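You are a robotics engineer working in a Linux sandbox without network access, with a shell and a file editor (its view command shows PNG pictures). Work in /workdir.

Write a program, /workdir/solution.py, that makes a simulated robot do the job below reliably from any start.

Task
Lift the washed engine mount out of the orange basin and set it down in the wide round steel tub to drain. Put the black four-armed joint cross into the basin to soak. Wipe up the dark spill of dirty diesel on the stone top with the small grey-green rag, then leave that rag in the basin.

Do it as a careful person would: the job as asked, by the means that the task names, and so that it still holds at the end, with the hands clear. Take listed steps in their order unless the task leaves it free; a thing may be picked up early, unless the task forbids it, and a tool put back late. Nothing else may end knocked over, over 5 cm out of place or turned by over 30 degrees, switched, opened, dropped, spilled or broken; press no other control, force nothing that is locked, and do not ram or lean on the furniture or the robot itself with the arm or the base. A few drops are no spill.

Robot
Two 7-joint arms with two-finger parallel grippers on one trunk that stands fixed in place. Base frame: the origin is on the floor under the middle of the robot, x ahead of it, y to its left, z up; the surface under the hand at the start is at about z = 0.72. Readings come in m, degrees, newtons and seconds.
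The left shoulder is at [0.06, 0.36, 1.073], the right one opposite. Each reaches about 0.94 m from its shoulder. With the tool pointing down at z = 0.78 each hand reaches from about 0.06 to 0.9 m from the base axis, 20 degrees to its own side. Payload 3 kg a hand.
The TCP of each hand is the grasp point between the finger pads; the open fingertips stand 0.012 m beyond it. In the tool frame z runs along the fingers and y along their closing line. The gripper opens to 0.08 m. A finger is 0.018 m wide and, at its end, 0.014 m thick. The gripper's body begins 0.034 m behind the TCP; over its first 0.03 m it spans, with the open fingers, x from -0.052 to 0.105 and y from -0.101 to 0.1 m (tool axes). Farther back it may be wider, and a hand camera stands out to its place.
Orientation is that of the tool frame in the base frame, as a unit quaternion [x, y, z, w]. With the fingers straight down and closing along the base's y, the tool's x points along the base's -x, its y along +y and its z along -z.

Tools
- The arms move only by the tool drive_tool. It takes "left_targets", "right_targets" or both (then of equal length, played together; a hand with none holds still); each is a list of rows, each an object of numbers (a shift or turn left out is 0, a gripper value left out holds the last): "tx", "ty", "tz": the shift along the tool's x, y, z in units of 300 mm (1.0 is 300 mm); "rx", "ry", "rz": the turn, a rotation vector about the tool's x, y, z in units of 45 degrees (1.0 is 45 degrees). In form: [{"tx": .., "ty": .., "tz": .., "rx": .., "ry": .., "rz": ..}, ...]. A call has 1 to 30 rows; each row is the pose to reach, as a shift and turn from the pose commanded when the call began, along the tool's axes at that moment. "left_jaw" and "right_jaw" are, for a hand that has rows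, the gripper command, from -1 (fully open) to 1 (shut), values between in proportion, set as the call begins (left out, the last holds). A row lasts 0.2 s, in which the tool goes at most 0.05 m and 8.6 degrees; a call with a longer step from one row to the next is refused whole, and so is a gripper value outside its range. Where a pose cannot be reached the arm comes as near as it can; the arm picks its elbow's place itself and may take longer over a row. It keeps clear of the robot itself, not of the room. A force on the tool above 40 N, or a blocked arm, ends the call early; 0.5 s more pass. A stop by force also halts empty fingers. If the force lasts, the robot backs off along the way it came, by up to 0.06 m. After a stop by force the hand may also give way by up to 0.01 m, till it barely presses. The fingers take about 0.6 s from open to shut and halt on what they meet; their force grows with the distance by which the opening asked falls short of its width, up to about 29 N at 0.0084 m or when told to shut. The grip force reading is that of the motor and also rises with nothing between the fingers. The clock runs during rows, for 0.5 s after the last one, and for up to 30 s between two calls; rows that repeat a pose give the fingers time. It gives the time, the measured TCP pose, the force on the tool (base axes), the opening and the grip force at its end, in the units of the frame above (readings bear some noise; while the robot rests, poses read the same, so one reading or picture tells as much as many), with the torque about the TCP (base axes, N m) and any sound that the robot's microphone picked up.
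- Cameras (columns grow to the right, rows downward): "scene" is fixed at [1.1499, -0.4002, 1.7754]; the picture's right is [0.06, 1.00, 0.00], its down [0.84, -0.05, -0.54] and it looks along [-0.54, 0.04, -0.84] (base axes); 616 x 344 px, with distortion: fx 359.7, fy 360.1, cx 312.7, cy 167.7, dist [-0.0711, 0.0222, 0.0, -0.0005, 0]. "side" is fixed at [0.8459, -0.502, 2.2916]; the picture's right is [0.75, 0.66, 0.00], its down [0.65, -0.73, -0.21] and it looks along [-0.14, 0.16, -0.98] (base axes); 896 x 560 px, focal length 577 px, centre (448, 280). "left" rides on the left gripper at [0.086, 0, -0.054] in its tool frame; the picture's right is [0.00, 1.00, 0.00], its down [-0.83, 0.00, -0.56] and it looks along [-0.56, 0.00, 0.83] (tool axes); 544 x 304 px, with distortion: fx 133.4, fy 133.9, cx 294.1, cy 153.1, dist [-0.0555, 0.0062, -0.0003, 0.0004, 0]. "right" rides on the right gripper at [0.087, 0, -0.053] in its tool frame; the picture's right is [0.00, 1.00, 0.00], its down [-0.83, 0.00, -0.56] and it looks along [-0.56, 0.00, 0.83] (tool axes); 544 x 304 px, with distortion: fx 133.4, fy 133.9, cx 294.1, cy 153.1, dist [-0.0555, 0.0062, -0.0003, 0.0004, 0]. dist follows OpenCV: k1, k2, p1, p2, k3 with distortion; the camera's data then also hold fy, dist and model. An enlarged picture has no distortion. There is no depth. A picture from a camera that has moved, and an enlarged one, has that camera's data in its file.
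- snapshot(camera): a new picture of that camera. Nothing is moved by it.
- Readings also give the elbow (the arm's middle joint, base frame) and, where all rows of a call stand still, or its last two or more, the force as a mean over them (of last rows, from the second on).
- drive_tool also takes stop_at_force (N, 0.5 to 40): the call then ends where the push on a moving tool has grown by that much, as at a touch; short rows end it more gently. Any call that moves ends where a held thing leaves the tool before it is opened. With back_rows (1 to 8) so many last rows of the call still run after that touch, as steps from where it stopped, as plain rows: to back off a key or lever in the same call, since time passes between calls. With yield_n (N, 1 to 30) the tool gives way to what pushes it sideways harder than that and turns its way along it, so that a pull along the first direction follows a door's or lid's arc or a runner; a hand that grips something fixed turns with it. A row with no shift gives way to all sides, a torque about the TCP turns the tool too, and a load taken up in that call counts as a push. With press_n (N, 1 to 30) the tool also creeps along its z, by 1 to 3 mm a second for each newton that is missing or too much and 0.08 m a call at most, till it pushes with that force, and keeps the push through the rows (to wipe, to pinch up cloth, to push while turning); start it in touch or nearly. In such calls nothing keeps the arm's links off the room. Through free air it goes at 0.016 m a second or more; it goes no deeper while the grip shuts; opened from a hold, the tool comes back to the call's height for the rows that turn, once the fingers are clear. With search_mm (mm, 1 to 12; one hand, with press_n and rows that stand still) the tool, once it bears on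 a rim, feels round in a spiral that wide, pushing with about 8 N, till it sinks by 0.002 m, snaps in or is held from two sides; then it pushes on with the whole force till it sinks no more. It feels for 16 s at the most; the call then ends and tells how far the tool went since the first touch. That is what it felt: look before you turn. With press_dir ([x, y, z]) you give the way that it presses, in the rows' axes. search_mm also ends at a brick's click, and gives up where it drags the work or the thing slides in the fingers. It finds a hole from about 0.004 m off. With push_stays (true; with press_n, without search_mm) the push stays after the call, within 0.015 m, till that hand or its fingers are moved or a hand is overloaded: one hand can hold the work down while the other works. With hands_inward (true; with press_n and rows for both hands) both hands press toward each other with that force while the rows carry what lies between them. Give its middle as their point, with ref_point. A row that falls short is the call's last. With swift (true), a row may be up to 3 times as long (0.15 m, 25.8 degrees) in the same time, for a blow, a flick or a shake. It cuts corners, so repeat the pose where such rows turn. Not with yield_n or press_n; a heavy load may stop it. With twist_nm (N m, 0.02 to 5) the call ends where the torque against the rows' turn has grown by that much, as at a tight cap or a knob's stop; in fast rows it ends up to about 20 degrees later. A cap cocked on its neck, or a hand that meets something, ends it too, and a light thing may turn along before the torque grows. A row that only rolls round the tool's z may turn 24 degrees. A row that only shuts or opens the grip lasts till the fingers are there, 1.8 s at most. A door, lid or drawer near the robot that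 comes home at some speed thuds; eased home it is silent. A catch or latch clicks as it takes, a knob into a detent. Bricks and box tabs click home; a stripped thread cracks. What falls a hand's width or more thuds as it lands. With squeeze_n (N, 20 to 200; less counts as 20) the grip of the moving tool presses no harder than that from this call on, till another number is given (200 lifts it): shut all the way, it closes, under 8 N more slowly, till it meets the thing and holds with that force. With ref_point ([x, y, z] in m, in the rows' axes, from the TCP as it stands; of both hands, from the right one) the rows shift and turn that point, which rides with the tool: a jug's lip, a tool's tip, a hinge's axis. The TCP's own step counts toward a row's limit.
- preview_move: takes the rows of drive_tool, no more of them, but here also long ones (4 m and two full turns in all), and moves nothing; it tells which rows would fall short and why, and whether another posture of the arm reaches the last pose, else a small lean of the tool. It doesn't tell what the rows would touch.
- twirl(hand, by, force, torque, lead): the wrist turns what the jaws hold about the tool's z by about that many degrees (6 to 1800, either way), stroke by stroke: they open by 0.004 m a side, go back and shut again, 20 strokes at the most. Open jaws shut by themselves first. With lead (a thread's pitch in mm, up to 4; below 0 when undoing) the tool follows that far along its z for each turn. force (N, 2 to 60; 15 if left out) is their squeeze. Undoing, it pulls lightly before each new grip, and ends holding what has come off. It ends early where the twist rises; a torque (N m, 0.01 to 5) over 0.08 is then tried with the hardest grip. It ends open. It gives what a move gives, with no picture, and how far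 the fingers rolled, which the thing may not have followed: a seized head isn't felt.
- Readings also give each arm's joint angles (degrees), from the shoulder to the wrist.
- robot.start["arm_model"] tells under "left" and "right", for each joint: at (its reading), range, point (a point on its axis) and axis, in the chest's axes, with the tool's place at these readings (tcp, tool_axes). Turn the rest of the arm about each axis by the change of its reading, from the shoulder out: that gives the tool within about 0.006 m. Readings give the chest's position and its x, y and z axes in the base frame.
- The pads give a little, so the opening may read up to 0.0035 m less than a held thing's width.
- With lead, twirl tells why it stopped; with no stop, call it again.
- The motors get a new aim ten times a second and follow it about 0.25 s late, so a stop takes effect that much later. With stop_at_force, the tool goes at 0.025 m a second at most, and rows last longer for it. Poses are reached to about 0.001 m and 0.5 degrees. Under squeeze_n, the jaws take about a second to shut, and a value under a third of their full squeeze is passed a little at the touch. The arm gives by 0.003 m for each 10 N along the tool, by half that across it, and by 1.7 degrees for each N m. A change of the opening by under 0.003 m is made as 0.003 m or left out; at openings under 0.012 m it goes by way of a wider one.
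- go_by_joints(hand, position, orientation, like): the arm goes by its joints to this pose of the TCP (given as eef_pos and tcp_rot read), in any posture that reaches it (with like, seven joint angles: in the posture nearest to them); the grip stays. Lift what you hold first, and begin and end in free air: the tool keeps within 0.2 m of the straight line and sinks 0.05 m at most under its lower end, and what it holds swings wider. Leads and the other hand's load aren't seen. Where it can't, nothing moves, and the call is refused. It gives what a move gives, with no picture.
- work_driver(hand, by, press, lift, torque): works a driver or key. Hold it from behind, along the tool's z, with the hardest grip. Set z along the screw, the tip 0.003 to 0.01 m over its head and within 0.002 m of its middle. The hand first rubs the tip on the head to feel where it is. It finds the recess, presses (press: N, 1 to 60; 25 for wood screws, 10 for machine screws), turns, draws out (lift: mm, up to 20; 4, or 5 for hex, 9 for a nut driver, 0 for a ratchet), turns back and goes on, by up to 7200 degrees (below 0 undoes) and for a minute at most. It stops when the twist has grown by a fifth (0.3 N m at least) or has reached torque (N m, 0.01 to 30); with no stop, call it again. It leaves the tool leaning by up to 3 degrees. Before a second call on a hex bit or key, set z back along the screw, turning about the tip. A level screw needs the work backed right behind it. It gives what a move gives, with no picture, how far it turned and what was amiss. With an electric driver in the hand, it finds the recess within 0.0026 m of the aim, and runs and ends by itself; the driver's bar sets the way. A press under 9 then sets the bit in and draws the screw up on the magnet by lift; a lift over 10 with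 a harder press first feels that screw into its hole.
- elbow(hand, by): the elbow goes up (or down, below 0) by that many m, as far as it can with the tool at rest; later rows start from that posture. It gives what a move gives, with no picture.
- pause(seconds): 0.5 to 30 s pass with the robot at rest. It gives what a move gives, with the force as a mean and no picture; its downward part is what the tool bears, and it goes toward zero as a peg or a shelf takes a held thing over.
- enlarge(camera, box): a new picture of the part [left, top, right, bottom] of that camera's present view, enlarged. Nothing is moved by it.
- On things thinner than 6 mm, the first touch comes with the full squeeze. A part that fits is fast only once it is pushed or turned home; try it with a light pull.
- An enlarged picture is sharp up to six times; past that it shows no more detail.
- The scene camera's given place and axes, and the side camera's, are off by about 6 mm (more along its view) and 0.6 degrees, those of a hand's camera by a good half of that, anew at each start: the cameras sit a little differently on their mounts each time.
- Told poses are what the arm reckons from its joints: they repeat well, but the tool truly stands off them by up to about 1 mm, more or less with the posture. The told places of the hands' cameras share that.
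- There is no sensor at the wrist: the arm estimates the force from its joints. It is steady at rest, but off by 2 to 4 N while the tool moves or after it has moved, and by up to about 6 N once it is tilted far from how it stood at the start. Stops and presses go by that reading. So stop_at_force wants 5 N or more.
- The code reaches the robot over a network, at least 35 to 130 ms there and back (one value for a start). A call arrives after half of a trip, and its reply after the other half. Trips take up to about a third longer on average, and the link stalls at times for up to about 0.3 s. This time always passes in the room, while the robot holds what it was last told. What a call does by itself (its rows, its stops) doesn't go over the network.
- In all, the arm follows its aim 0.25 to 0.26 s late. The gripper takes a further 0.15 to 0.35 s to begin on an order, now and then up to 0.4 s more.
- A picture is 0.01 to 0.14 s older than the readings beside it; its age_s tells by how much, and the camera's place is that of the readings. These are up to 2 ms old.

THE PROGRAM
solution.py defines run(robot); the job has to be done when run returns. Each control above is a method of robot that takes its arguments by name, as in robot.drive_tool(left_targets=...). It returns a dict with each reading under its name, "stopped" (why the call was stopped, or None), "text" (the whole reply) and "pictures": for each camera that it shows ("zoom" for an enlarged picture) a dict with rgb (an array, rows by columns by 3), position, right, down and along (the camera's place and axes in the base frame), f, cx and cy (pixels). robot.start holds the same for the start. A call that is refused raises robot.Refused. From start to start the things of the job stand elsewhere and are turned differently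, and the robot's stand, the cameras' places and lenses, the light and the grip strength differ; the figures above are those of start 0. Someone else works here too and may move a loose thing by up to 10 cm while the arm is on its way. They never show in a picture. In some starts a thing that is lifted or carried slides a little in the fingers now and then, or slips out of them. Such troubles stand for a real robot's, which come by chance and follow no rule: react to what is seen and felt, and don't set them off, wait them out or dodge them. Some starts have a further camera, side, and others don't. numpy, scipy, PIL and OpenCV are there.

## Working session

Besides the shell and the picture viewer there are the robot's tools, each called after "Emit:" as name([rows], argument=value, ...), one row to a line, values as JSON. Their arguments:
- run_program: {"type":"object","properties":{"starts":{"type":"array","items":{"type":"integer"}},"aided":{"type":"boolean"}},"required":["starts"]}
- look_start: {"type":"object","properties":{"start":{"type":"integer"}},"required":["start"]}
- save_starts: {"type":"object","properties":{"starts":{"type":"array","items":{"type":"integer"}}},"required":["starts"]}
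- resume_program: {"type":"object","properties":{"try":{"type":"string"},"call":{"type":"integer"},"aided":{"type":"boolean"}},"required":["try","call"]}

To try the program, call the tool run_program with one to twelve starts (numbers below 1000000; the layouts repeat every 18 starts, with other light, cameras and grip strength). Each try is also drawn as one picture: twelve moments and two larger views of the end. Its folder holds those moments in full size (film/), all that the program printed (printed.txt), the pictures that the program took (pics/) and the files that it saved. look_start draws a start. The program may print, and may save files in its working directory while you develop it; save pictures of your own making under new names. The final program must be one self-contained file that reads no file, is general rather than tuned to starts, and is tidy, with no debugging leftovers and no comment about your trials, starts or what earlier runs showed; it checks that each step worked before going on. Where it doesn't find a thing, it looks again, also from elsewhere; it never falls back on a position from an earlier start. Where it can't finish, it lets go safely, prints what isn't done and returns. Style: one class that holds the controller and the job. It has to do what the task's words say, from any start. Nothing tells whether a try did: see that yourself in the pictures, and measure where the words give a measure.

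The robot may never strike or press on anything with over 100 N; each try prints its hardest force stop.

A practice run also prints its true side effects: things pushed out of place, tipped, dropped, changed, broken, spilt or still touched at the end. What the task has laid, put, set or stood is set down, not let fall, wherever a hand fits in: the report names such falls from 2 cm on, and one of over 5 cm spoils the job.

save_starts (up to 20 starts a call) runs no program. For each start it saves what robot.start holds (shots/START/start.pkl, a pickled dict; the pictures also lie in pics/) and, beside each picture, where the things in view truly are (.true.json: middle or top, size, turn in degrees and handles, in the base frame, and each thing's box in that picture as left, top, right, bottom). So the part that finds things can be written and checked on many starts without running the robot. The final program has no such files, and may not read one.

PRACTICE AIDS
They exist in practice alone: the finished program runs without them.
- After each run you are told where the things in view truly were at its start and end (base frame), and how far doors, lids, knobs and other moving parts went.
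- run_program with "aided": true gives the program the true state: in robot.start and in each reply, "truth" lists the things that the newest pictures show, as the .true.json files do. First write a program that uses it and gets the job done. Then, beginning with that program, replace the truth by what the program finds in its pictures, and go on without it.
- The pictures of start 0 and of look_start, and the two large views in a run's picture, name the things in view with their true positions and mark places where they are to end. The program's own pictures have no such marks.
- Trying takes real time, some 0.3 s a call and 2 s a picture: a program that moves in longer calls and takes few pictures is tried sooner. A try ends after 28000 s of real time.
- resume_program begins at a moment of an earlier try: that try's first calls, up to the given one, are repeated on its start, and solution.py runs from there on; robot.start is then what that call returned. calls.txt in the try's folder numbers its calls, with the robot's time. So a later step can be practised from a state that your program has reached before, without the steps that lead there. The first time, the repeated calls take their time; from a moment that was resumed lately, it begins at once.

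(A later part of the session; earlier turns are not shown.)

```bash
cd /workdir && cat job.py
```

```text
"""Moves the engine mount to the tub, soaks the joint cross and wipes up the diesel spill."""
import itertools

import cv2
import numpy as np
from scipy.signal import fftconvolve
from scipy.spatial.transform import Rotation


class Job:
    """The right hand does the work; the left one stands aside and watches the spill.

    A pose is (x, y, z, yaw, tilt) of the TCP and a spot is (x, y, yaw) of a thing, in metres
    and degrees. With a positive tilt the hand leans back, toward its camera.
    """

    TOP = 0.72
    CLEAR = 0.96
    TRIES = 8
    SHOULDERS = {"left": (0.06, 0.36), "right": (0.06, -0.36)}
    AREA = ((0.60, -0.30), (0.34, 0.58))
    LOOKOUTS = [(x, y) for x in (0.48, 0.76) for y in (-0.65, -0.33, 0.0)]
    LEFT_LOOKOUTS = [(0.38, 0.32, 1.15, -45, 0), (0.55, 0.34, 1.15, -85, 0),
                     (0.28, 0.30, 1.25, -30, 10)]
    REST = (0.40, -0.45, 1.15, 0, 0)

    # Height of the rim, and radii of its two edges, of the floor inside and of the foot outside.
    VESSELS = {
        "basin": dict(rim=0.858, edges=(0.2095, 0.2205), floor=0.108, foot=0.15),
        "tub": dict(rim=0.801, edges=(0.1465, 0.155), floor=0.128, foot=0.14),
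    }
    # Height of the thing's visible face; TCP heights to look at it, to hover, to grip and to
    # carry it; openings of a good grip; the hand's turns from its axis and the hand's tilts.
    THINGS = {
        "mount": dict(face=0.862, look=1.035, hover=0.92, grip=0.835, carry=1.025,
                      width=(0.044, 0.056), turns=(0,), period=180, tilts=(0,)),
        "cross": dict(face=0.740, look=0.98, hover=0.80, grip=0.737, carry=0.96,
                      width=(0.040, 0.064), turns=(45, 33, 57), period=90, tilts=(0, -6, 10, 20)),
        "rag": dict(face=0.728, look=0.98, hover=0.80, grip=0.7338, carry=1.02,
                    width=(-1, 0.03), turns=(0, -20, 20, -45, 45, 90), period=180, tilts=(0, 15)),
    }
    # Boxes in the tool frame: a held cross, open fingers, body, camera with its stalk, flange.
    HAND = (((-0.038, 0.038), (-0.038, 0.038), (-0.010, 0.010)),
            ((-0.009, 0.009), (-0.056, 0.056), (-0.034, 0.012)),
            ((-0.028, 0.028), (-0.101, 0.101), (-0.140, -0.034)),
            ((-0.052, 0.105), (-0.020, 0.020), (-0.096, -0.034)),
            ((-0.045, 0.045), (-0.045, 0.045), (-0.170, -0.100)))

    def __init__(self, robot):
        self.robot = robot
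        self.state = dict(robot.start)
        self.cameras = dict(robot.start["pictures"])
        self.fixed_cameras = [name for name in self.cameras if name not in self.SHOULDERS]
        self.hand_points = [
            np.array(list(itertools.product(*[
                np.linspace(low, high, 2 + int((high - low) / 0.015)) for low, high in box])))
            for box in self.HAND]
        self.stone = {}
        self.vessels = {}
        self.places = {}
        self.first_seen = {}
        self.spill_views = {}
        self.vacated = None
        self.held = None
        self.picked_at = None

    # ------------------------------------------------------------------ geometry

    @staticmethod
    def wrap(angle, period=360):
        return (angle + period / 2) % period - period / 2

    @staticmethod
    def heading(yaw):
        return np.array([np.cos(np.radians(yaw)), np.sin(np.radians(yaw))])

    @staticmethod
    def apart(a, b):
        return float(np.hypot(a[0] - b[0], a[1] - b[1]))

    @staticmethod
    def rotation(pose):
        return Rotation.from_euler("ZY", [pose[3], 180 - pose[4]], degrees=True)

    def at_height(self, pose, z):
        """The pose slid along the fingers to that height."""
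        back = (z - pose[2]) * np.tan(np.radians(pose[4])) * self.heading(pose[3])
        return np.array([pose[0] - back[0], pose[1] - back[1], z, pose[3], pose[4]])

    def wrist_yaw(self, point, yaw, hand="right"):
        """The same yaw, counted from the middle of the wrist's range at that point."""
        x, y = np.subtract(point[:2], self.SHOULDERS[hand])
        middle = np.degrees(np.arctan2(y, x)) + 45
        return middle + self.wrap(yaw - middle)

    @staticmethod
    def trace(way, step, turn):
        """Poses along the way, about a step and a turn apart; the first one is left out."""
        poses = []
        for a, b in zip(np.array(way[:-1], float), np.array(way[1:], float)):
            parts = max(np.linalg.norm((b - a)[:3]) / step, np.linalg.norm((b - a)[3:]) / turn)
            count = max(1, int(np.ceil(parts - 0.15)))
            poses += [a + (b - a) * (i + 1) / count for i in range(count)]
        return poses

    def clearance(self, way):
        """The least room between each box of the hand and the vessels or the top."""
        poses = [way[0], *self.trace(way, 0.015, 10)]
        frames = [(np.array(pose[:3]), self.rotation(pose).as_matrix().T) for pose in poses]
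        room = []
        for index, box in enumerate(self.hand_points):
            points = np.concatenate([origin + box @ axes for origin, axes in frames])
            z = points[:, 2]
            gaps = [z - self.TOP] if index > 1 else []
            for name, centre in self.vessels.items():
                size = self.VESSELS[name]
                radius = np.linalg.norm(points[:, :2] - centre, axis=1)
                inner = np.interp(z, (self.TOP, size["rim"]), (size["floor"], size["edges"][0]))
                outer = np.interp(z, (self.TOP, size["rim"]), (size["foot"], size["edges"][1]))
                side = np.maximum(inner - radius, radius - outer)
                above = np.hypot(np.maximum(side, 0), z - size["rim"])
                gaps.append(np.where(z > size["rim"], above, side))
            room.append(np.min(gaps))
        return np.array(room)

    def inside(self, name, point):
        return self.apart(point, self.vessels[name]) < self.VESSELS[name]["floor"]

    # -------------------------------------------------------------------- motion

    def frame(self, hand):
        return (np.array(self.state[hand + "_eef_pos"]),
                Rotation.from_quat(self.state[hand + "_tcp_rot"]))

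    def pose(self, hand="right"):
        position, rotation = self.frame(hand)
        axes = rotation.as_matrix()
        yaw = np.degrees(np.arctan2(-axes[0, 1], axes[1, 1]))
        tilt = np.degrees(np.arctan2(axes[:2, 2] @ self.heading(yaw), -axes[2, 2]))
        return np.array([*position, self.wrist_yaw(position, yaw, hand), tilt])

    def rows(self, poses, hand="right"):
        position, rotation = self.frame(hand)
        rows = []
        for pose in poses:
            shift = rotation.inv().apply(pose[:3] - position) / 0.3
            turn = np.degrees((rotation.inv() * self.rotation(pose)).as_rotvec()) / 45
            rows.append(dict(zip(("tx", "ty", "tz", "rx", "ry", "rz"),
                                 map(float, [*shift, *turn]))))
        return rows

    def drive(self, *way, hand="right", step=0.04, **options):
        """Moves through the poses; returns why the robot stopped early, or None."""
        while len(way):
            poses = self.trace([self.pose(hand), *way], step, 7)
            rows = {hand + "_targets": self.rows(poses[:30], hand)}
            self.state.update(self.robot.drive_tool(**rows, **options))
            if self.state["stopped"]:
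                if "left the tool" in self.state["stopped"]:
                    self.lose()
                return self.state["stopped"]
            if np.linalg.norm(self.pose(hand)[:3] - poses[:30][-1][:3]) > 0.03:
                return "the arm fell short"
            way = poses[30:]
        return None

    def route(self, goal):
        """The way to a goal in free air that first leaves the things on the top."""
        here = self.pose()
        level = min(goal[2], self.CLEAR)
        return [goal] if here[2] > level - 0.01 else [self.at_height(here, level), goal]

    def travel(self, goal):
        """Goes to a goal; where the arm is too folded or stretched, it eases that first."""
        for _ in range(3):
            stop = self.drive(*self.route(goal))
            if not stop:
                return
            arm = self.pose()[:2] - self.SHOULDERS["right"]
            ease = 0.04 * arm / np.linalg.norm(arm) * np.sign(0.5 - np.linalg.norm(arm))
            self.drive(self.pose() + (*ease, 0.02, 0, 0), step=0.005, stop_at_force=10)
        raise RuntimeError("the hand could not move freely: " + stop)

    def reachable(self, way):
        poses = self.trace([self.pose(), *self.route(way[0]), *way[1:]], 0.1, 20)
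        poses = poses[::-1][::1 + len(poses) // 31][::-1]
        try:
            reply = self.robot.preview_move(right_targets=self.rows(poses))
        except self.robot.Refused:
            return False
        return "fall short" not in reply["text"]

    def choose(self, options, least=0.003, load=False):
        """Of (penalty, way) options, the reachable way that leaves the hand the most room."""
        ranked = []
        for penalty, way in options:
            room = self.clearance(way)
            turn = abs(way[0][3] - self.pose()[3])
            if room[1:].min() > least:
                squeeze = np.maximum(0.035 - room[0 if load else 1:], 0) / 0.01
                ranked.append(((squeeze ** 2).sum() + penalty + turn / 360, way))
        ranked.sort(key=lambda option: option[0])
        return next((way for _, way in ranked[:40] if self.reachable(way)), None)

    def set_jaws(self, opening):
        jaw = float(np.clip(1 - opening / 0.04, -1, 1))
        for _ in range(3):
            self.state.update(self.robot.drive_tool(right_targets=[{"tx": 0.0}] * 4, right_jaw=jaw))
            if not self.state["stopped"]:
                return

    def touch_down(self, lowest, force):
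        """Creeps toward the pose until a touch that a second push confirms."""
        for _ in range(5):
            before = self.pose()[2]
            stop = self.drive(lowest, step=0.002, stop_at_force=force)
            z = self.pose()[2]
            if not stop or "left the tool" in stop or before - z < 0.003 or z < lowest[2] + 0.012:
                return

    # -------------------------------------------------------------------- seeing

    @staticmethod
    def project(pic, points):
        """Picture columns and rows of base-frame points, and their depth."""
        rays = np.asarray(points, float) - pic["position"]
        depth = np.maximum(rays @ pic["along"], 1e-3)
        x, y = rays @ pic["right"] / depth, rays @ pic["down"] / depth
        if pic.get("dist") is not None:
            k1, k2, p1, p2, k3 = pic["dist"]
            r = np.minimum(x * x + y * y, 9.0)
            scale = 1 + r * (k1 + r * (k2 + r * k3))
            x, y = (x * scale + 2 * p1 * x * y + p2 * (r + 2 * x * x),
                    y * scale + 2 * p2 * x * y + p1 * (r + 2 * y * y))
        return pic["cx"] + pic["f"] * x, pic["cy"] + pic.get("fy", pic["f"]) * y, depth

    def look(self, camera, centre=None, half=0.0, z=TOP):
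        """A new picture, enlarged on a level rectangle if one is given."""
        view = dict(self.cameras[camera])
        notes = dict(camera=camera)
        if camera in self.SHOULDERS:
            position, rotation = self.frame(camera)
            change = rotation * Rotation.from_quat(self.robot.start[camera + "_tcp_rot"]).inv()
            offset = np.subtract(view["position"], self.robot.start[camera + "_eef_pos"])
            view["position"] = position + change.apply(offset)
            view.update({key: change.apply(view[key]) for key in ("right", "down", "along")})
            notes["hand"] = (position, rotation.as_matrix(), self.state[camera + "_opening"])
        if centre is not None:
            corners = [[*(centre[:2] + np.multiply(half, signs)), z]
                       for signs in itertools.product((-1, 0, 1), repeat=2)]
            u, v, _ = self.project(view, corners)
            height, width = view["rgb"].shape[:2]
            box = np.clip([u.min(), v.min(), u.max(), v.max()], 0, [width, height] * 2)
            if min(box[2:] - box[:2]) > 12:
                reply = self.robot.enlarge(camera=camera, box=[int(edge) for edge in box])
                return dict(reply["pictures"]["zoom"], **notes)
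        return dict(self.robot.snapshot(camera=camera)["pictures"][camera], **notes)

    @staticmethod
    def grid(centre, half, cell):
        counts = np.round(np.broadcast_to(half, 2) / cell)
        lines = [centre[i] + cell * np.arange(-counts[i], counts[i] + 1) for i in (0, 1)]
        return np.stack(np.meshgrid(*lines, indexing="ij"), -1)

    def plan_view(self, pic, grid, z):
        """The picture laid flat on a level grid, and which of the cells it really shows."""
        points = np.dstack([grid, np.full(grid.shape[:2], z)])
        u, v, depth = self.project(pic, points)
        height, width = pic["rgb"].shape[:2]
        seen = (depth > 0.02) & (u > 1) & (u < width - 1) & (v > 1) & (v < height - 1)
        if "hand" in pic:
            position, axes, opening = pic["hand"]
            eye, rays = (pic["position"] - position) @ axes, (points - pic["position"]) @ axes
            passing = eye + rays * ((0.009 - eye[0]) / np.minimum(rays[..., :1], -1e-6))
            beside = abs(passing[..., 1]) > 0.4 * opening - 0.002
            seen &= passing[..., 2] > np.where(beside, 0.015, -0.02)
        rgb = pic["rgb"].astype(np.float32)
        if seen.any():
            pixels = pic["f"] * (grid[1, 0, 0] - grid[0, 0, 0]) / np.median(depth[seen])
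            if pixels > 1.3:
                rgb = cv2.GaussianBlur(rgb, (0, 0), 0.4 * pixels)
        flat = cv2.remap(rgb, np.float32(u - 0.5), np.float32(v - 0.5), cv2.INTER_LINEAR,
                         borderMode=cv2.BORDER_REPLICATE)
        return flat, seen

    def bare_top(self, pic, grid):
        """The cells of the top that no vessel covers or hides."""
        bare = np.ones(grid.shape[:2], bool)
        eye = np.asarray(pic["position"])
        for name, centre in self.vessels.items():
            size = self.VESSELS[name]
            for z, radius in ((self.TOP, size["foot"]), (size["rim"], size["edges"][1])):
                crossing = grid + (eye[:2] - grid) * (z - self.TOP) / (eye[2] - self.TOP)
                bare &= np.linalg.norm(crossing - centre, axis=2) > radius + 0.01
        return bare

    def unobstructed(self, pic, point):
        """Whether the working arm stands clear of the camera's view of a point on the top."""
        tcp = self.pose()[:3]
        arm = self.trace([tcp, tcp + (0, 0, 0.25), self.state["right_elbow"]], 0.03, 1)
        ray = np.array([*point, self.TOP]) - pic["position"]
        gaps = np.linalg.norm(np.cross(np.array(arm) - pic["position"], ray), axis=1)
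        return gaps.min() > 0.15 * np.linalg.norm(ray)

    @staticmethod
    def edge_field(rgb, seen):
        """Edge directions as complex numbers of the doubled angle, near 1 in size at an edge."""
        level = cv2.GaussianBlur(np.log(rgb + 20), (0, 0), 0.7)
< truncated lines 310-527 >
..., name):
        """Looks whether a vessel has been moved, and notes its new place."""
        pics = [self.look(camera) for camera in ("scene", "left")]
        centre = self.find_vessel(name, pics, self.vessels[name], 0.13, 0.004)
        if centre is None or self.apart(centre, self.vessels[name]) < 0.035:
            return False
        self.vessels[name] = centre
        return True

    def locate_spill(self):
        """Parks the left hand where it sees the spill, and notes who else sees it."""
        for lookout in self.LEFT_LOOKOUTS:
            if self.drive(lookout, hand="left"):
                continue
            for camera, (centre, half) in itertools.product(
                    ["left", *self.fixed_cameras], [((0.48, -0.08), 0.22), self.AREA]):
                if camera not in self.spill_views:
                    pic = self.look(camera, centre, half)
                    spill = self.find_spill(pic, centre, half)
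                    if spill is not None and all(self.apart(spill, other) < 0.06
                                                 for other in self.spill_views.values()):
                        self.spill_views[camera] = spill
                    if self.places.get("rag") is None:
                        self.places["rag"] = self.find_rag(pic, centre, half)
            if self.spill_views:
                self.places["spill"] = next(iter(self.spill_views.values()))
                return

    def measure_spill(self):
        """Looks at the spill from near by, and aslant, as from above it mirrors the lamps."""
        guess = self.places["spill"]
        for back in (0.16, 0.08):
            self.travel(self.over(guess, 1.0, back))
            spill = self.find_spill(self.look("right", guess, 0.12), guess, 0.06)
            if spill is not None:
                self.places["spill"] = spill
                return

    # ------------------------------------------------------------------- handling

    def lose(self):
        """Notes that the held thing has left the fingers, about where the hand is."""
        if self.held:
            self.places[self.held] = self.pose()[:2]
        self.held = None

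    def still_held(self):
        opening = self.state["right_opening"]
        if self.held == "rag" and opening < 0.001:
            below = self.pose()[:3] - (0, 0, 0.03)
            cloth, _ = self.rag_cells(self.look("right"), self.grid(below, 0.02, 0.002), below[2])
            if cloth.mean() < 0.1:
                self.lose()
        elif self.held != "rag" and (opening < 0.008 or self.state["right_finger_force"] < 4):
            self.lose()
        return self.held is not None

    def carry(self, goal, step=0.025):
        """Moves the held thing through free air; False if it has slipped out."""
        for _ in range(2):
            stop = self.drive(goal, step=step)
            if not self.still_held():
                return False
            if not stop:
                return True
        raise RuntimeError(f"the {self.held} could not be carried: {stop}")

    def approach(self, thing, point, yaw, tilt):
        """The poses from which to look at the thing, to hover over it and to grip it."""
        size = self.THINGS[thing]
        z = size["grip"] + 0.0001 * abs(tilt)
        grip = np.array([*point[:2], z, self.wrist_yaw(point, yaw), tilt])
        return [self.at_height(grip, size["look"]), self.at_height(grip, size["hover"]), grip]

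    def slides(self, spot):
        """Ways to take the cross by a pin and slide it off the vessels, but not to the edge."""
        def room(shift):
            return min(self.apart(spot + shift[:3], centre) - self.VESSELS[name]["edges"][1]
                       for name, centre in self.vessels.items())

        nearest = min(self.first_seen["cross"][0] - spot[0], -0.02)
        shifts = [np.array([*(0.06 * self.heading(yaw)), 0, 0, 0]) for yaw in range(0, 360, 20)]
        shifts = sorted((shift for shift in shifts if shift[0] > nearest), key=room, reverse=True)
        for (rank, shift), side, turn, tilt in itertools.product(
                enumerate(shifts[:3]), spot[2] + np.arange(0, 360, 90),
                (0, 20, -20, 180, 160, 200), (*self.THINGS["cross"]["tilts"], -25)):
            way = self.approach("cross", spot[:2] - 0.038 * self.heading(side), side + turn, tilt)
            way += [way[2] + shift, self.at_height(way[2] + shift, self.CLEAR)]
            yield rank + abs(self.wrap(turn, 180)) / 20 + abs(tilt) / 10, way

    def plan_grip(self, thing, spot):
        """An approach with room to spare; else one that slides the cross out, or a tight one."""
        size = self.THINGS[thing]
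        options = [(abs(turn - size["turns"][0]) / 12 + abs(tilt) / 10,
                    self.approach(thing, spot, spot[2] + turn + side, tilt))
                   for turn, side, tilt in itertools.product(
                       size["turns"], range(0, 360, size["period"]), size["tilts"])]
        way = self.choose(options, least=0.01, load=thing == "cross")
        if way is None and thing == "cross":
            way = self.choose(self.slides(spot))
        way = way or self.choose(options)
        if way is None:
            raise RuntimeError(f"the hand has no room to grip the {thing}")
        return way

    def close_on(self, thing, grip):
        """Sinks round the thing and shuts the fingers; False if they meet something early."""
        if not self.drive(grip + (0, 0, 0.005, 0, 0), step=0.003, stop_at_force=8):
            self.drive(grip, step=0.0015, stop_at_force=6)
        if self.pose()[2] > grip[2] + (0.02 if thing == "rag" else 0.005):
            return False
        self.set_jaws(0)
        return True

    def fetch(self, thing):
        """Finds a thing, grips it and lifts it, as often as it is moved or slips out."""
        size = self.THINGS[thing]
        doubted = None
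        for _ in range(self.TRIES):
            self.set_jaws(0.08)
            spot = self.locate(thing)
            self.travel(self.plan_grip(thing, spot)[0])
            spot = self.sight(thing, spot, 0.03)
            if spot is None:
                continue
            look, hover, grip, *slide = self.plan_grip(thing, spot)
            self.travel(look)
            if self.drive(hover, step=0.03):
                continue
            if doubted is None or self.apart(spot, doubted) > 0.01:
                near = self.sight(thing, spot, 0.03, lenient=True)
                if near is None or self.apart(near, spot) > 0.012:
                    doubted = spot
                    continue
            if not self.close_on(thing, grip):
                continue
            if slide:
                self.drive(slide[0], step=0.005, stop_at_force=20)
                self.places[thing] = spot[:2] + self.pose()[:2] - grip[:2]
            elif size["width"][0] < self.state["right_opening"] < size["width"][1]:
                self.held, self.picked_at = thing, grip
                if self.carry(self.at_height(grip, size["carry"]), step=0.02):
                    return spot
        raise RuntimeError(f"the {thing} could not be picked up")

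    def lower(self, rest):
        """Lowers the held thing till it stands; False if it is lost or meets something early."""
        sag, force = (0.05, 12) if self.held == "mount" else (0.09, 6)
        early = self.drive(self.at_height(rest, rest[2] + 0.045), step=0.005, stop_at_force=10)
        if not self.still_held() or early and self.pose()[2] > rest[2] + sag:
            return False
        self.touch_down(rest - (0, 0, 0.008, 0, 0), force)
        return self.held is not None

    def release(self):
        self.set_jaws(self.state["right_opening"] + (0.04 if self.held == "rag" else 0.018))
        self.lose()

    def deliver(self, thing, vessel, offsets, rest_z):
        """Takes a held thing to the first reachable offset from a vessel's middle and leaves it."""
        carry_z = self.THINGS[thing]["carry"]
        for _ in range(self.TRIES):
            options = []
            for (rank, offset), yaw in itertools.product(enumerate(offsets), (0, 45, -45, 90)):
                rest = np.array([*(self.vessels[vessel] + offset), rest_z, yaw, 0])
                options.append((rank + abs(yaw) / 20, [self.at_height(rest, carry_z), rest]))
            way = self.choose(options)
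            if way is None:
                raise RuntimeError(f"the hand cannot reach into the {vessel}")
            if not self.carry(way[0]):
                return False
            if self.vessel_moved(vessel):
                continue
            if self.lower(way[1]) and not self.vessel_moved(vessel):
                self.release()
                self.travel(self.over(way[1], self.THINGS[thing]["look"]))
                spot = self.sight(thing, way[1], 0.06)
                return spot is not None and self.inside(vessel, spot)
            if not self.held or not self.carry(self.at_height(self.pose(), carry_z)):
                return False
        raise RuntimeError(f"something is in the way of the {thing} in the {vessel}")

    # -------------------------------------------------------------------- the job

    def survey(self):
        self.locate_spill()
        pics = [self.cameras[camera] for camera in ("scene", "left", "right")]
        for name in self.VESSELS:
            self.locate_vessel(name, pics)

    def free_spot(self, distance):
        """An offset in the basin along the strip that the mount has left, toward the middle."""
        offset, along = self.vacated[:2], self.heading(self.vacated[2])
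        return offset + distance * along * (1 if offset @ along < 0 else -1)

    def move_mount(self):
        self.places["mount"] = self.vessels["basin"]
        for _ in range(self.TRIES):
            spot = self.fetch("mount")
            if self.vacated is None:
                self.vacated = spot - (*self.vessels["basin"], 0)
            inward = self.SHOULDERS["right"] - self.vessels["tub"]
            offsets = [inward / np.linalg.norm(inward) * d for d in (0, 0.02, 0.04, 0.055)]
            if self.deliver("mount", "tub", offsets, self.THINGS["mount"]["grip"]):
                return
        raise RuntimeError("the mount would not stay in the tub")

    def soak_cross(self):
        for _ in range(self.TRIES):
            self.fetch("cross")
            if self.deliver("cross", "basin", [self.free_spot(-0.012)], 0.741):
                return
        raise RuntimeError("the cross would not stay in the basin")

    def strokes(self, centre, yaw, z):
        """Back-and-forth passes over a point, along the fingers' closing line."""
        return [[np.array([*(centre + lane * self.heading(yaw) + side * self.heading(yaw + 90)),
                           z, yaw, 0]) for side in (0.04, -0.04, 0)]
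                for lane in (-0.014, 0.014, 0)]

    def rub(self, centre):
        """Lays the held rag on the spill and rubs it about under the fingertips."""
        size = self.THINGS["rag"]
        options = []
        for yaw in range(-60, 181, 15):
            rest = np.array([*centre, size["grip"] + 0.002, yaw, 0])
            passes = itertools.chain(*self.strokes(centre, yaw, rest[2]))
            options.append((0, [self.at_height(rest, size["carry"]), rest, *passes]))
        way = self.choose(options)
        if way is None:
            raise RuntimeError("the hand has no room over the spill")
        if not self.carry(way[0], step=0.04) or not self.lower(way[1]):
            return
        self.release()
        self.drive(self.at_height(way[1], size["hover"] + 0.03), step=0.02)
        spot = self.sight("rag", centre, 0.05)
        if spot is None:
            return
        rest = np.array([*spot[:2], *way[1][2:]])
        self.set_jaws(0.012)
        self.drive(self.at_height(rest, rest[2] + 0.035), step=0.02)
        self.touch_down(rest - (0, 0, 0.005, 0, 0), 6)
        for index in range(10):
            stroke = self.strokes(centre, rest[3], self.pose()[2])[index % 3]
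            if self.drive(*stroke, step=0.008, press_n=5):
                break
        self.places["rag"] = self.pose()[:2]
        self.drive(self.at_height(self.pose(), size["hover"]), step=0.015)

    def spill_left(self):
        """Holds the rag aside; gives the film that is left, as offsets from the spill's middle."""
        if not self.held:
            self.fetch("rag")
        for aside in (self.vessels["basin"], self.REST):
            goal = self.over(aside, self.THINGS["rag"]["carry"])
            if not self.held or not self.carry(goal, step=0.04):
                self.travel(goal)
            pics = [(self.look(camera, seen, 0.11), seen)
                    for camera, seen in self.spill_views.items()]
            films = [self.residue(pic, seen) - seen for pic, seen in pics
                     if self.unobstructed(pic, seen)]
            if films:
                return max(films, key=len)
        raise RuntimeError("the spill's place is hidden from the cameras")

    def wipe_spill(self):
        if not self.spill_views:
            raise RuntimeError("the spill is nowhere to be seen")
        self.measure_spill()
        centre = self.places["spill"]
        for attempt in range(self.TRIES // 2):
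            if not self.held:
                self.fetch("rag")
            self.rub(centre)
            film = self.spill_left()
            if len(film) < (5 if attempt == 0 else 25):
                return
            centre = self.places["spill"] + 0.7 * film.mean(0)
        print("Not done: some of the spill would not come off.")

    def leave_rag(self):
        for _ in range(self.TRIES):
            if not self.held:
                self.fetch("rag")
            if self.deliver("rag", "basin", [self.free_spot(0.06)], 0.764):
                return
        raise RuntimeError("the rag would not stay in the basin")

    def withdraw(self):
        """Puts back whatever is still in the fingers and takes the hand clear."""
        if self.held:
            if self.carry(self.at_height(self.picked_at, self.THINGS[self.held]["carry"])):
                self.lower(self.picked_at)
        self.set_jaws(0.08)
        self.travel(self.REST)

    def work(self):
        steps = [("set the engine mount down in the tub", self.move_mount),
                 ("put the joint cross into the basin", self.soak_cross),
                 ("wipe up the spill", self.wipe_spill),
                 ("leave the rag in the basin", self.leave_rag)]
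        try:
            self.survey()
            while steps:
                steps[0][1]()
                steps.pop(0)
        except (RuntimeError, self.robot.Refused) as reason:
            print(f"Stopped, as {reason}. Not done: {'; '.join(name for name, _ in steps)}.")
        try:
            self.withdraw()
        except (RuntimeError, self.robot.Refused) as reason:
            print(f"The hand could not be taken clear, as {reason}.")


def run(robot):
    Job(robot).work()
```

```bash
cd /workdir && sed -n 305,532p job.py
```

```text
    @staticmethod
    def edge_field(rgb, seen):
        """Edge directions as complex numbers of the doubled angle, near 1 in size at an edge."""
        level = cv2.GaussianBlur(np.log(rgb + 20), (0, 0), 0.7)
        along_x, along_y = np.gradient(level, axis=(0, 1))
        slope = along_x + 1j * along_y
        field = (slope ** 2).mean(2) / ((abs(slope) ** 2).mean(2) + 0.04 ** 2)
        return field * cv2.erode(np.uint8(seen), np.ones((5, 5), np.uint8))

    @staticmethod
    def best_match(grid, centre, half, scores):
        """The highest score within the searched rectangle and its spot; scores: (yaw, map)."""
        outside = (abs(grid - centre[:2]) > half).any(2)
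        best = (-1.0, None)
        for yaw, score in scores:
            score = np.where(outside, -1, score)
            cell = np.unravel_index(score.argmax(), score.shape)
            if score[cell] > best[0]:
                best = (score[cell], np.array([*grid[cell], yaw]))
        return best

    def find_vessel(self, name, pics, centre, half, cell=0.002):
        """Matches the two edges of the rim; several cameras may disagree by two cells."""
        size = self.VESSELS[name]
        grid = self.grid(centre, np.add(half, 0.23), cell)
        local = self.grid((0, 0), 0.23, cell) @ [1, 1j]
        ring = sum(np.maximum(1 - abs(abs(local) - radius) / cell, 0) for radius in size["edges"])
        ring = ring / ring.sum() * np.exp(-2j * np.angle(local))
        total = 0
        for pic in pics:
            field = self.edge_field(*self.plan_view(pic, grid, size["rim"]))
            score = fftconvolve(field, ring, "same").real
            if len(pics) > 1:
                score = 0.85 * cv2.dilate(score, np.ones((5, 5))) + 0.15 * cv2.blur(score, (5, 5))
            total = total + score / len(pics)
        score, spot = self.best_match(grid, centre, half, [(0, total)])
        return spot[:2] if score > 0.3 else None

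    def find_mount(self, pic, centre, half, lenient=False):
        """Matches the top edges of the two plates, 0.128 m long and 0.044 m apart.

        They are lighter than the rubber between them and than the basin round them.
        """
        grid = self.grid(centre, np.max(half) + 0.085, 0.001)
        rgb, seen = self.plan_view(pic, grid, self.THINGS["mount"]["face"])
        basin = np.linalg.norm(grid - self.vessels["basin"], axis=2) < 0.26
        layers = np.float32(np.dstack([np.log(rgb.min(2) + 15), seen, basin]))
        shape, middle = seen.shape, seen.shape[0] // 2
        length = np.zeros((1, 161), np.float32)
        length[0, 17:144], length[0, :15], length[0, -15:] = 1 / 127, -1 / 127, -1 / 127

        def match(yaw):
            turn = cv2.getRotationMatrix2D((middle, middle), 90 - yaw, 1)
            level, shown, dark = cv2.split(cv2.warpAffine(layers, turn, shape))
            level = cv2.blur(level, (5, 3))
            shown = cv2.erode(np.uint8(shown > 0.99), np.ones((13, 5), np.uint8))
            bars = []
            for side in (1, -1):
                inward, outward = (level - np.roll(level, side * by, 0) for by in (-5, 5))
                steps = np.array([inward, np.where(dark > 0.5, outward, abs(outward))])
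                ridge = np.clip(steps.min(0) / 0.4, -0.3, 1) + np.clip(steps / 0.5, -0.5, 1).mean(0)
                bar = cv2.filter2D(0.5 * shown * ridge, -1, length, borderType=cv2.BORDER_CONSTANT)
                bars.append(np.roll(bar, side * 22, 0))
            return cv2.warpAffine(0.5 * (np.min(bars, 0) + np.mean(bars, 0)), turn, shape,
                                  flags=cv2.INTER_LINEAR | cv2.WARP_INVERSE_MAP)

        score, spot = self.best_match(grid, centre, half,
                                      ((yaw, match(yaw)) for yaw in range(0, 180, 3)))
        return spot if score > (0.25 if lenient else 0.42) else None

    def find_cross(self, pic, centre, half, lenient=False):
        """Matches the shading of a four-armed body and the streaks along its polished pins."""
        cell = 0.001 if np.max(half) < 0.16 else 0.0015
        grid = self.grid(centre, np.add(half, 0.06), cell)
        rgb, seen = self.plan_view(pic, grid, self.THINGS["cross"]["face"])
        field = self.edge_field(rgb, seen)
        level = cv2.GaussianBlur(np.log(rgb.mean(2) + 15), (0, 0), 0.001 / cell)
        local = self.grid((0, 0), 0.056, cell) @ [1, 1j]
        disc = (abs(local) < 0.054) / (abs(local) < 0.054).sum()
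        variance = fftconvolve(level ** 2, disc, "same") - fftconvolve(level, disc, "same") ** 2
        spread = np.sqrt(np.maximum(variance, 0) + 0.12 ** 2)
        shown = fftconvolve(seen, disc, "same") > (0.6 if lenient else 0.85)
        soaking = np.linalg.norm(grid - self.vessels["basin"], axis=2) < 0.11

        def likeness(pattern):
            pattern = pattern - (pattern * disc).sum()
            pattern /= np.sqrt((pattern ** 2 * disc).sum())
            return fftconvolve(level, pattern * disc, "same") / spread

        def match(yaw):
            turn = np.exp(1j * np.radians(yaw))
            across, out = np.sort(np.abs([(local / turn).real, (local / turn).imag]), axis=0)
            body = (across < 0.012) & (out < 0.031) | (abs(local) < 0.023)
            pins = (across < 0.011) & (out >= 0.031) & (out < 0.049)
            gleam = (across < 0.005) & (out > 0.032) & (out < 0.046)
            shadow = -0.8 * np.clip((0.040 - abs(local)) / 0.018, 0, 1)
            shade = likeness(np.select([gleam, pins, body], [0.3, -0.6, -1.0], shadow))
            if soaking.any():
                lighter = likeness(np.select([gleam, pins, body], [1.0, 0.5, 0.5], 0.0))
                shade = np.where(soaking, np.maximum(shade, lighter), shade)
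            streaks = []
            for arm in turn * np.array([1, 1j, -1, -1j]):
                pin = (abs((local / arm).real - 0.039) < 0.006) & (abs((local / arm).imag) < 0.009)
                streaks.append(fftconvolve(-(field / arm ** 2).real, pin / pin.sum(), "same"))
            streaks = np.sort(streaks, axis=0)
            return shown * (0.5 * shade + 0.25 * (streaks.mean(0) + streaks[:2].mean(0)))

        score, spot = self.best_match(grid, centre, half,
                                      ((yaw, match(yaw)) for yaw in range(0, 90, 5)))
        return spot if score > (0.3 if lenient else 0.43) else None

    def tints(self, pic, grid, z):
        """How much greener and warmer than the stone each cell is, and where that can be told."""
        rgb, seen = self.plan_view(pic, grid, z)
        seen &= cv2.blur(np.float32(rgb.max(2) > 247), (5, 5)) < 0.1
        red, green, blue = np.log(cv2.GaussianBlur(rgb, (0, 0), 1.3) + 8).transpose(2, 0, 1)
        tints = np.dstack([green - (red + blue) / 2, red - blue, (red + green + blue) / 3])
        stone = seen & self.bare_top(pic, grid)
        if stone.sum() > 8000 or pic["camera"] not in self.stone and stone.any():
            self.stone[pic["camera"]] = np.median(tints[stone], axis=0)
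        greener, warmer, lighter = (tints - self.stone.get(pic["camera"], 0)).transpose(2, 0, 1)
        return greener, warmer, seen & (lighter > -0.8)

    def rag_cells(self, pic, grid, z):
        greener, warmer, clear = self.tints(pic, grid, z)
        return clear & (greener > 0.02) & (greener < 0.075) & (warmer > 0.035), warmer

    @staticmethod
    def patches(mask, grid, centre, half):
        """The solid patches of a mask that lie in the searched rectangle, largest first."""
        disc = cv2.getStructuringElement(cv2.MORPH_ELLIPSE, (7, 7))
        count, labels = cv2.connectedComponents(cv2.morphologyEx(
            cv2.morphologyEx(np.uint8(mask), cv2.MORPH_CLOSE, np.ones((3, 3))),
            cv2.MORPH_OPEN, disc))
        found = sorted((labels == i for i in range(1, count)), key=np.sum, reverse=True)
        return [patch for patch in found if 250 < patch.sum() < 8000
                and (abs(grid[patch].mean(0) - centre[:2]) <= half).all()]

    def find_rag(self, pic, centre, half, lenient=False):
        """A yellowish green patch: a point of cloth near its middle, and its long axis."""
        grid = self.grid(centre, np.add(half, 0.09), 0.002)
        mask, warmer = self.rag_cells(pic, grid, self.THINGS["rag"]["face"])
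        for patch in self.patches(mask, grid, centre, np.add(half, 0.01 * lenient)):
            if warmer[patch].mean() > 0.055:
                offsets = (grid[patch] - grid[patch].mean(0)) @ [1, 1j]
                depth = cv2.distanceTransform(np.uint8(patch), cv2.DIST_L2, 3)[patch]
                middle = np.where(depth >= min(4, depth.max()), abs(offsets), 1).argmin()
                return np.array([*grid[patch][middle], np.angle((offsets ** 2).sum(), True) / 2])
        return None

    def find_spill(self, pic, centre, half):
        """The middle of a green patch on the top that is no warmer than the stone."""
        grid = self.grid(centre, np.add(half, 0.06), 0.002)
        greener, warmer, clear = self.tints(pic, grid, self.TOP)
        mask = clear & self.bare_top(pic, grid) & (greener > 0.018)
        for patch in self.patches(mask, grid, centre, half):
            if warmer[patch].mean() < 0.04 and greener[patch].mean() > 0.025:
                return grid[patch].mean(0)
        return None

    def residue(self, pic, centre):
        """The cells round the spill's place that still show a film of diesel."""
        grid = self.grid(centre, 0.11, 0.002)
        greener, warmer, clear = self.tints(pic, grid, self.TOP)
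        near = np.linalg.norm(grid - centre, axis=2) < 0.07
        film = clear & near & self.bare_top(pic, grid) & (greener - 0.08 * warmer > 0.013)
        return grid[cv2.morphologyEx(np.uint8(film), cv2.MORPH_OPEN, np.ones((3, 3))) > 0]

    # ------------------------------------------------------------------ searching

    def over(self, point, z, back=0.0):
        """The pose over a point, or as near to it as the arm comfortably gets."""
        arm = np.subtract(point[:2], (back, 0)) - self.SHOULDERS["right"]
        reach = np.linalg.norm(arm)
        return [*(self.SHOULDERS["right"] + arm / reach * np.clip(reach, 0.28, 0.72)), z, 0, 0]

    def views(self, near):
        """Pictures of the work area from one place after another, with what each covers."""
        for centre in sorted(self.LOOKOUTS, key=lambda c: (c[0], self.apart(c, near))):
            self.travel(self.over(centre, 1.12, back=0.06))
            yield self.look("right", centre, (0.22, 0.25)), centre, (0.21, 0.22)
        self.travel(self.over(self.REST, 1.2))
        for camera in ["left", *self.fixed_cameras]:
            yield (self.look(camera, *self.AREA), *self.AREA)

    def sight(self, thing, near, half, **options):
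        """Looks for a thing near a point with the working hand's camera."""
        find = {"mount": self.find_mount, "cross": self.find_cross, "rag": self.find_rag}[thing]
        pic = self.look("right", near, half + 0.075, self.THINGS[thing]["face"])
        spot = find(pic, near, half, **options)
        if spot is not None:
            self.places[thing] = spot
            self.first_seen.setdefault(thing, spot)
        return spot

    def locate(self, thing):
        """The thing's spot as seen from right above it; first where it was last known."""
        find = {"mount": self.find_mount, "cross": self.find_cross, "rag": self.find_rag}[thing]
        last = self.places.get(thing)
        guesses = (find(*view) for view in self.views(self.pose() if last is None else last))
        for guess in itertools.chain([last], guesses):
            if guess is not None:
                self.travel(self.over(guess, self.THINGS[thing]["look"]))
                spot = self.sight(thing, guess, 0.12)
                if spot is not None:
                    return spot
        raise RuntimeError(f"the {thing} is nowhere to be seen")

    def locate_vessel(self, name, pics):
        """Finds a vessel in the pictures or from elsewhere, and measures it from above."""
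        guesses = (self.find_vessel(name, [pic], centre, np.add(half, 0.1), 0.004)
                   for pic, centre, half in self.views(self.pose()))
        for guess in itertools.chain([self.find_vessel(name, pics, *self.AREA, 0.004)], guesses):
            if guess is not None:
                self.travel(self.over(guess, 1.2, back=0.13))
                centre = self.find_vessel(name, [self.look("right")], guess, 0.12)
                if centre is not None:
                    self.vessels[name] = centre
                    return
        raise RuntimeError(f"the {name} is nowhere to be seen")

    def vessel_moved(self, name):
        """Looks whether a vessel has been moved, and notes its new place."""
        pics = [self.look(camera) for camera in ("scene", "left")]
        centre = self.find_vessel(name, pics, self.vessels[name], 0.13, 0.004)
        if centre is None or self.apart(centre, self.vessels[name]) < 0.035:
            return False
        self.vessels[name] = centre
```

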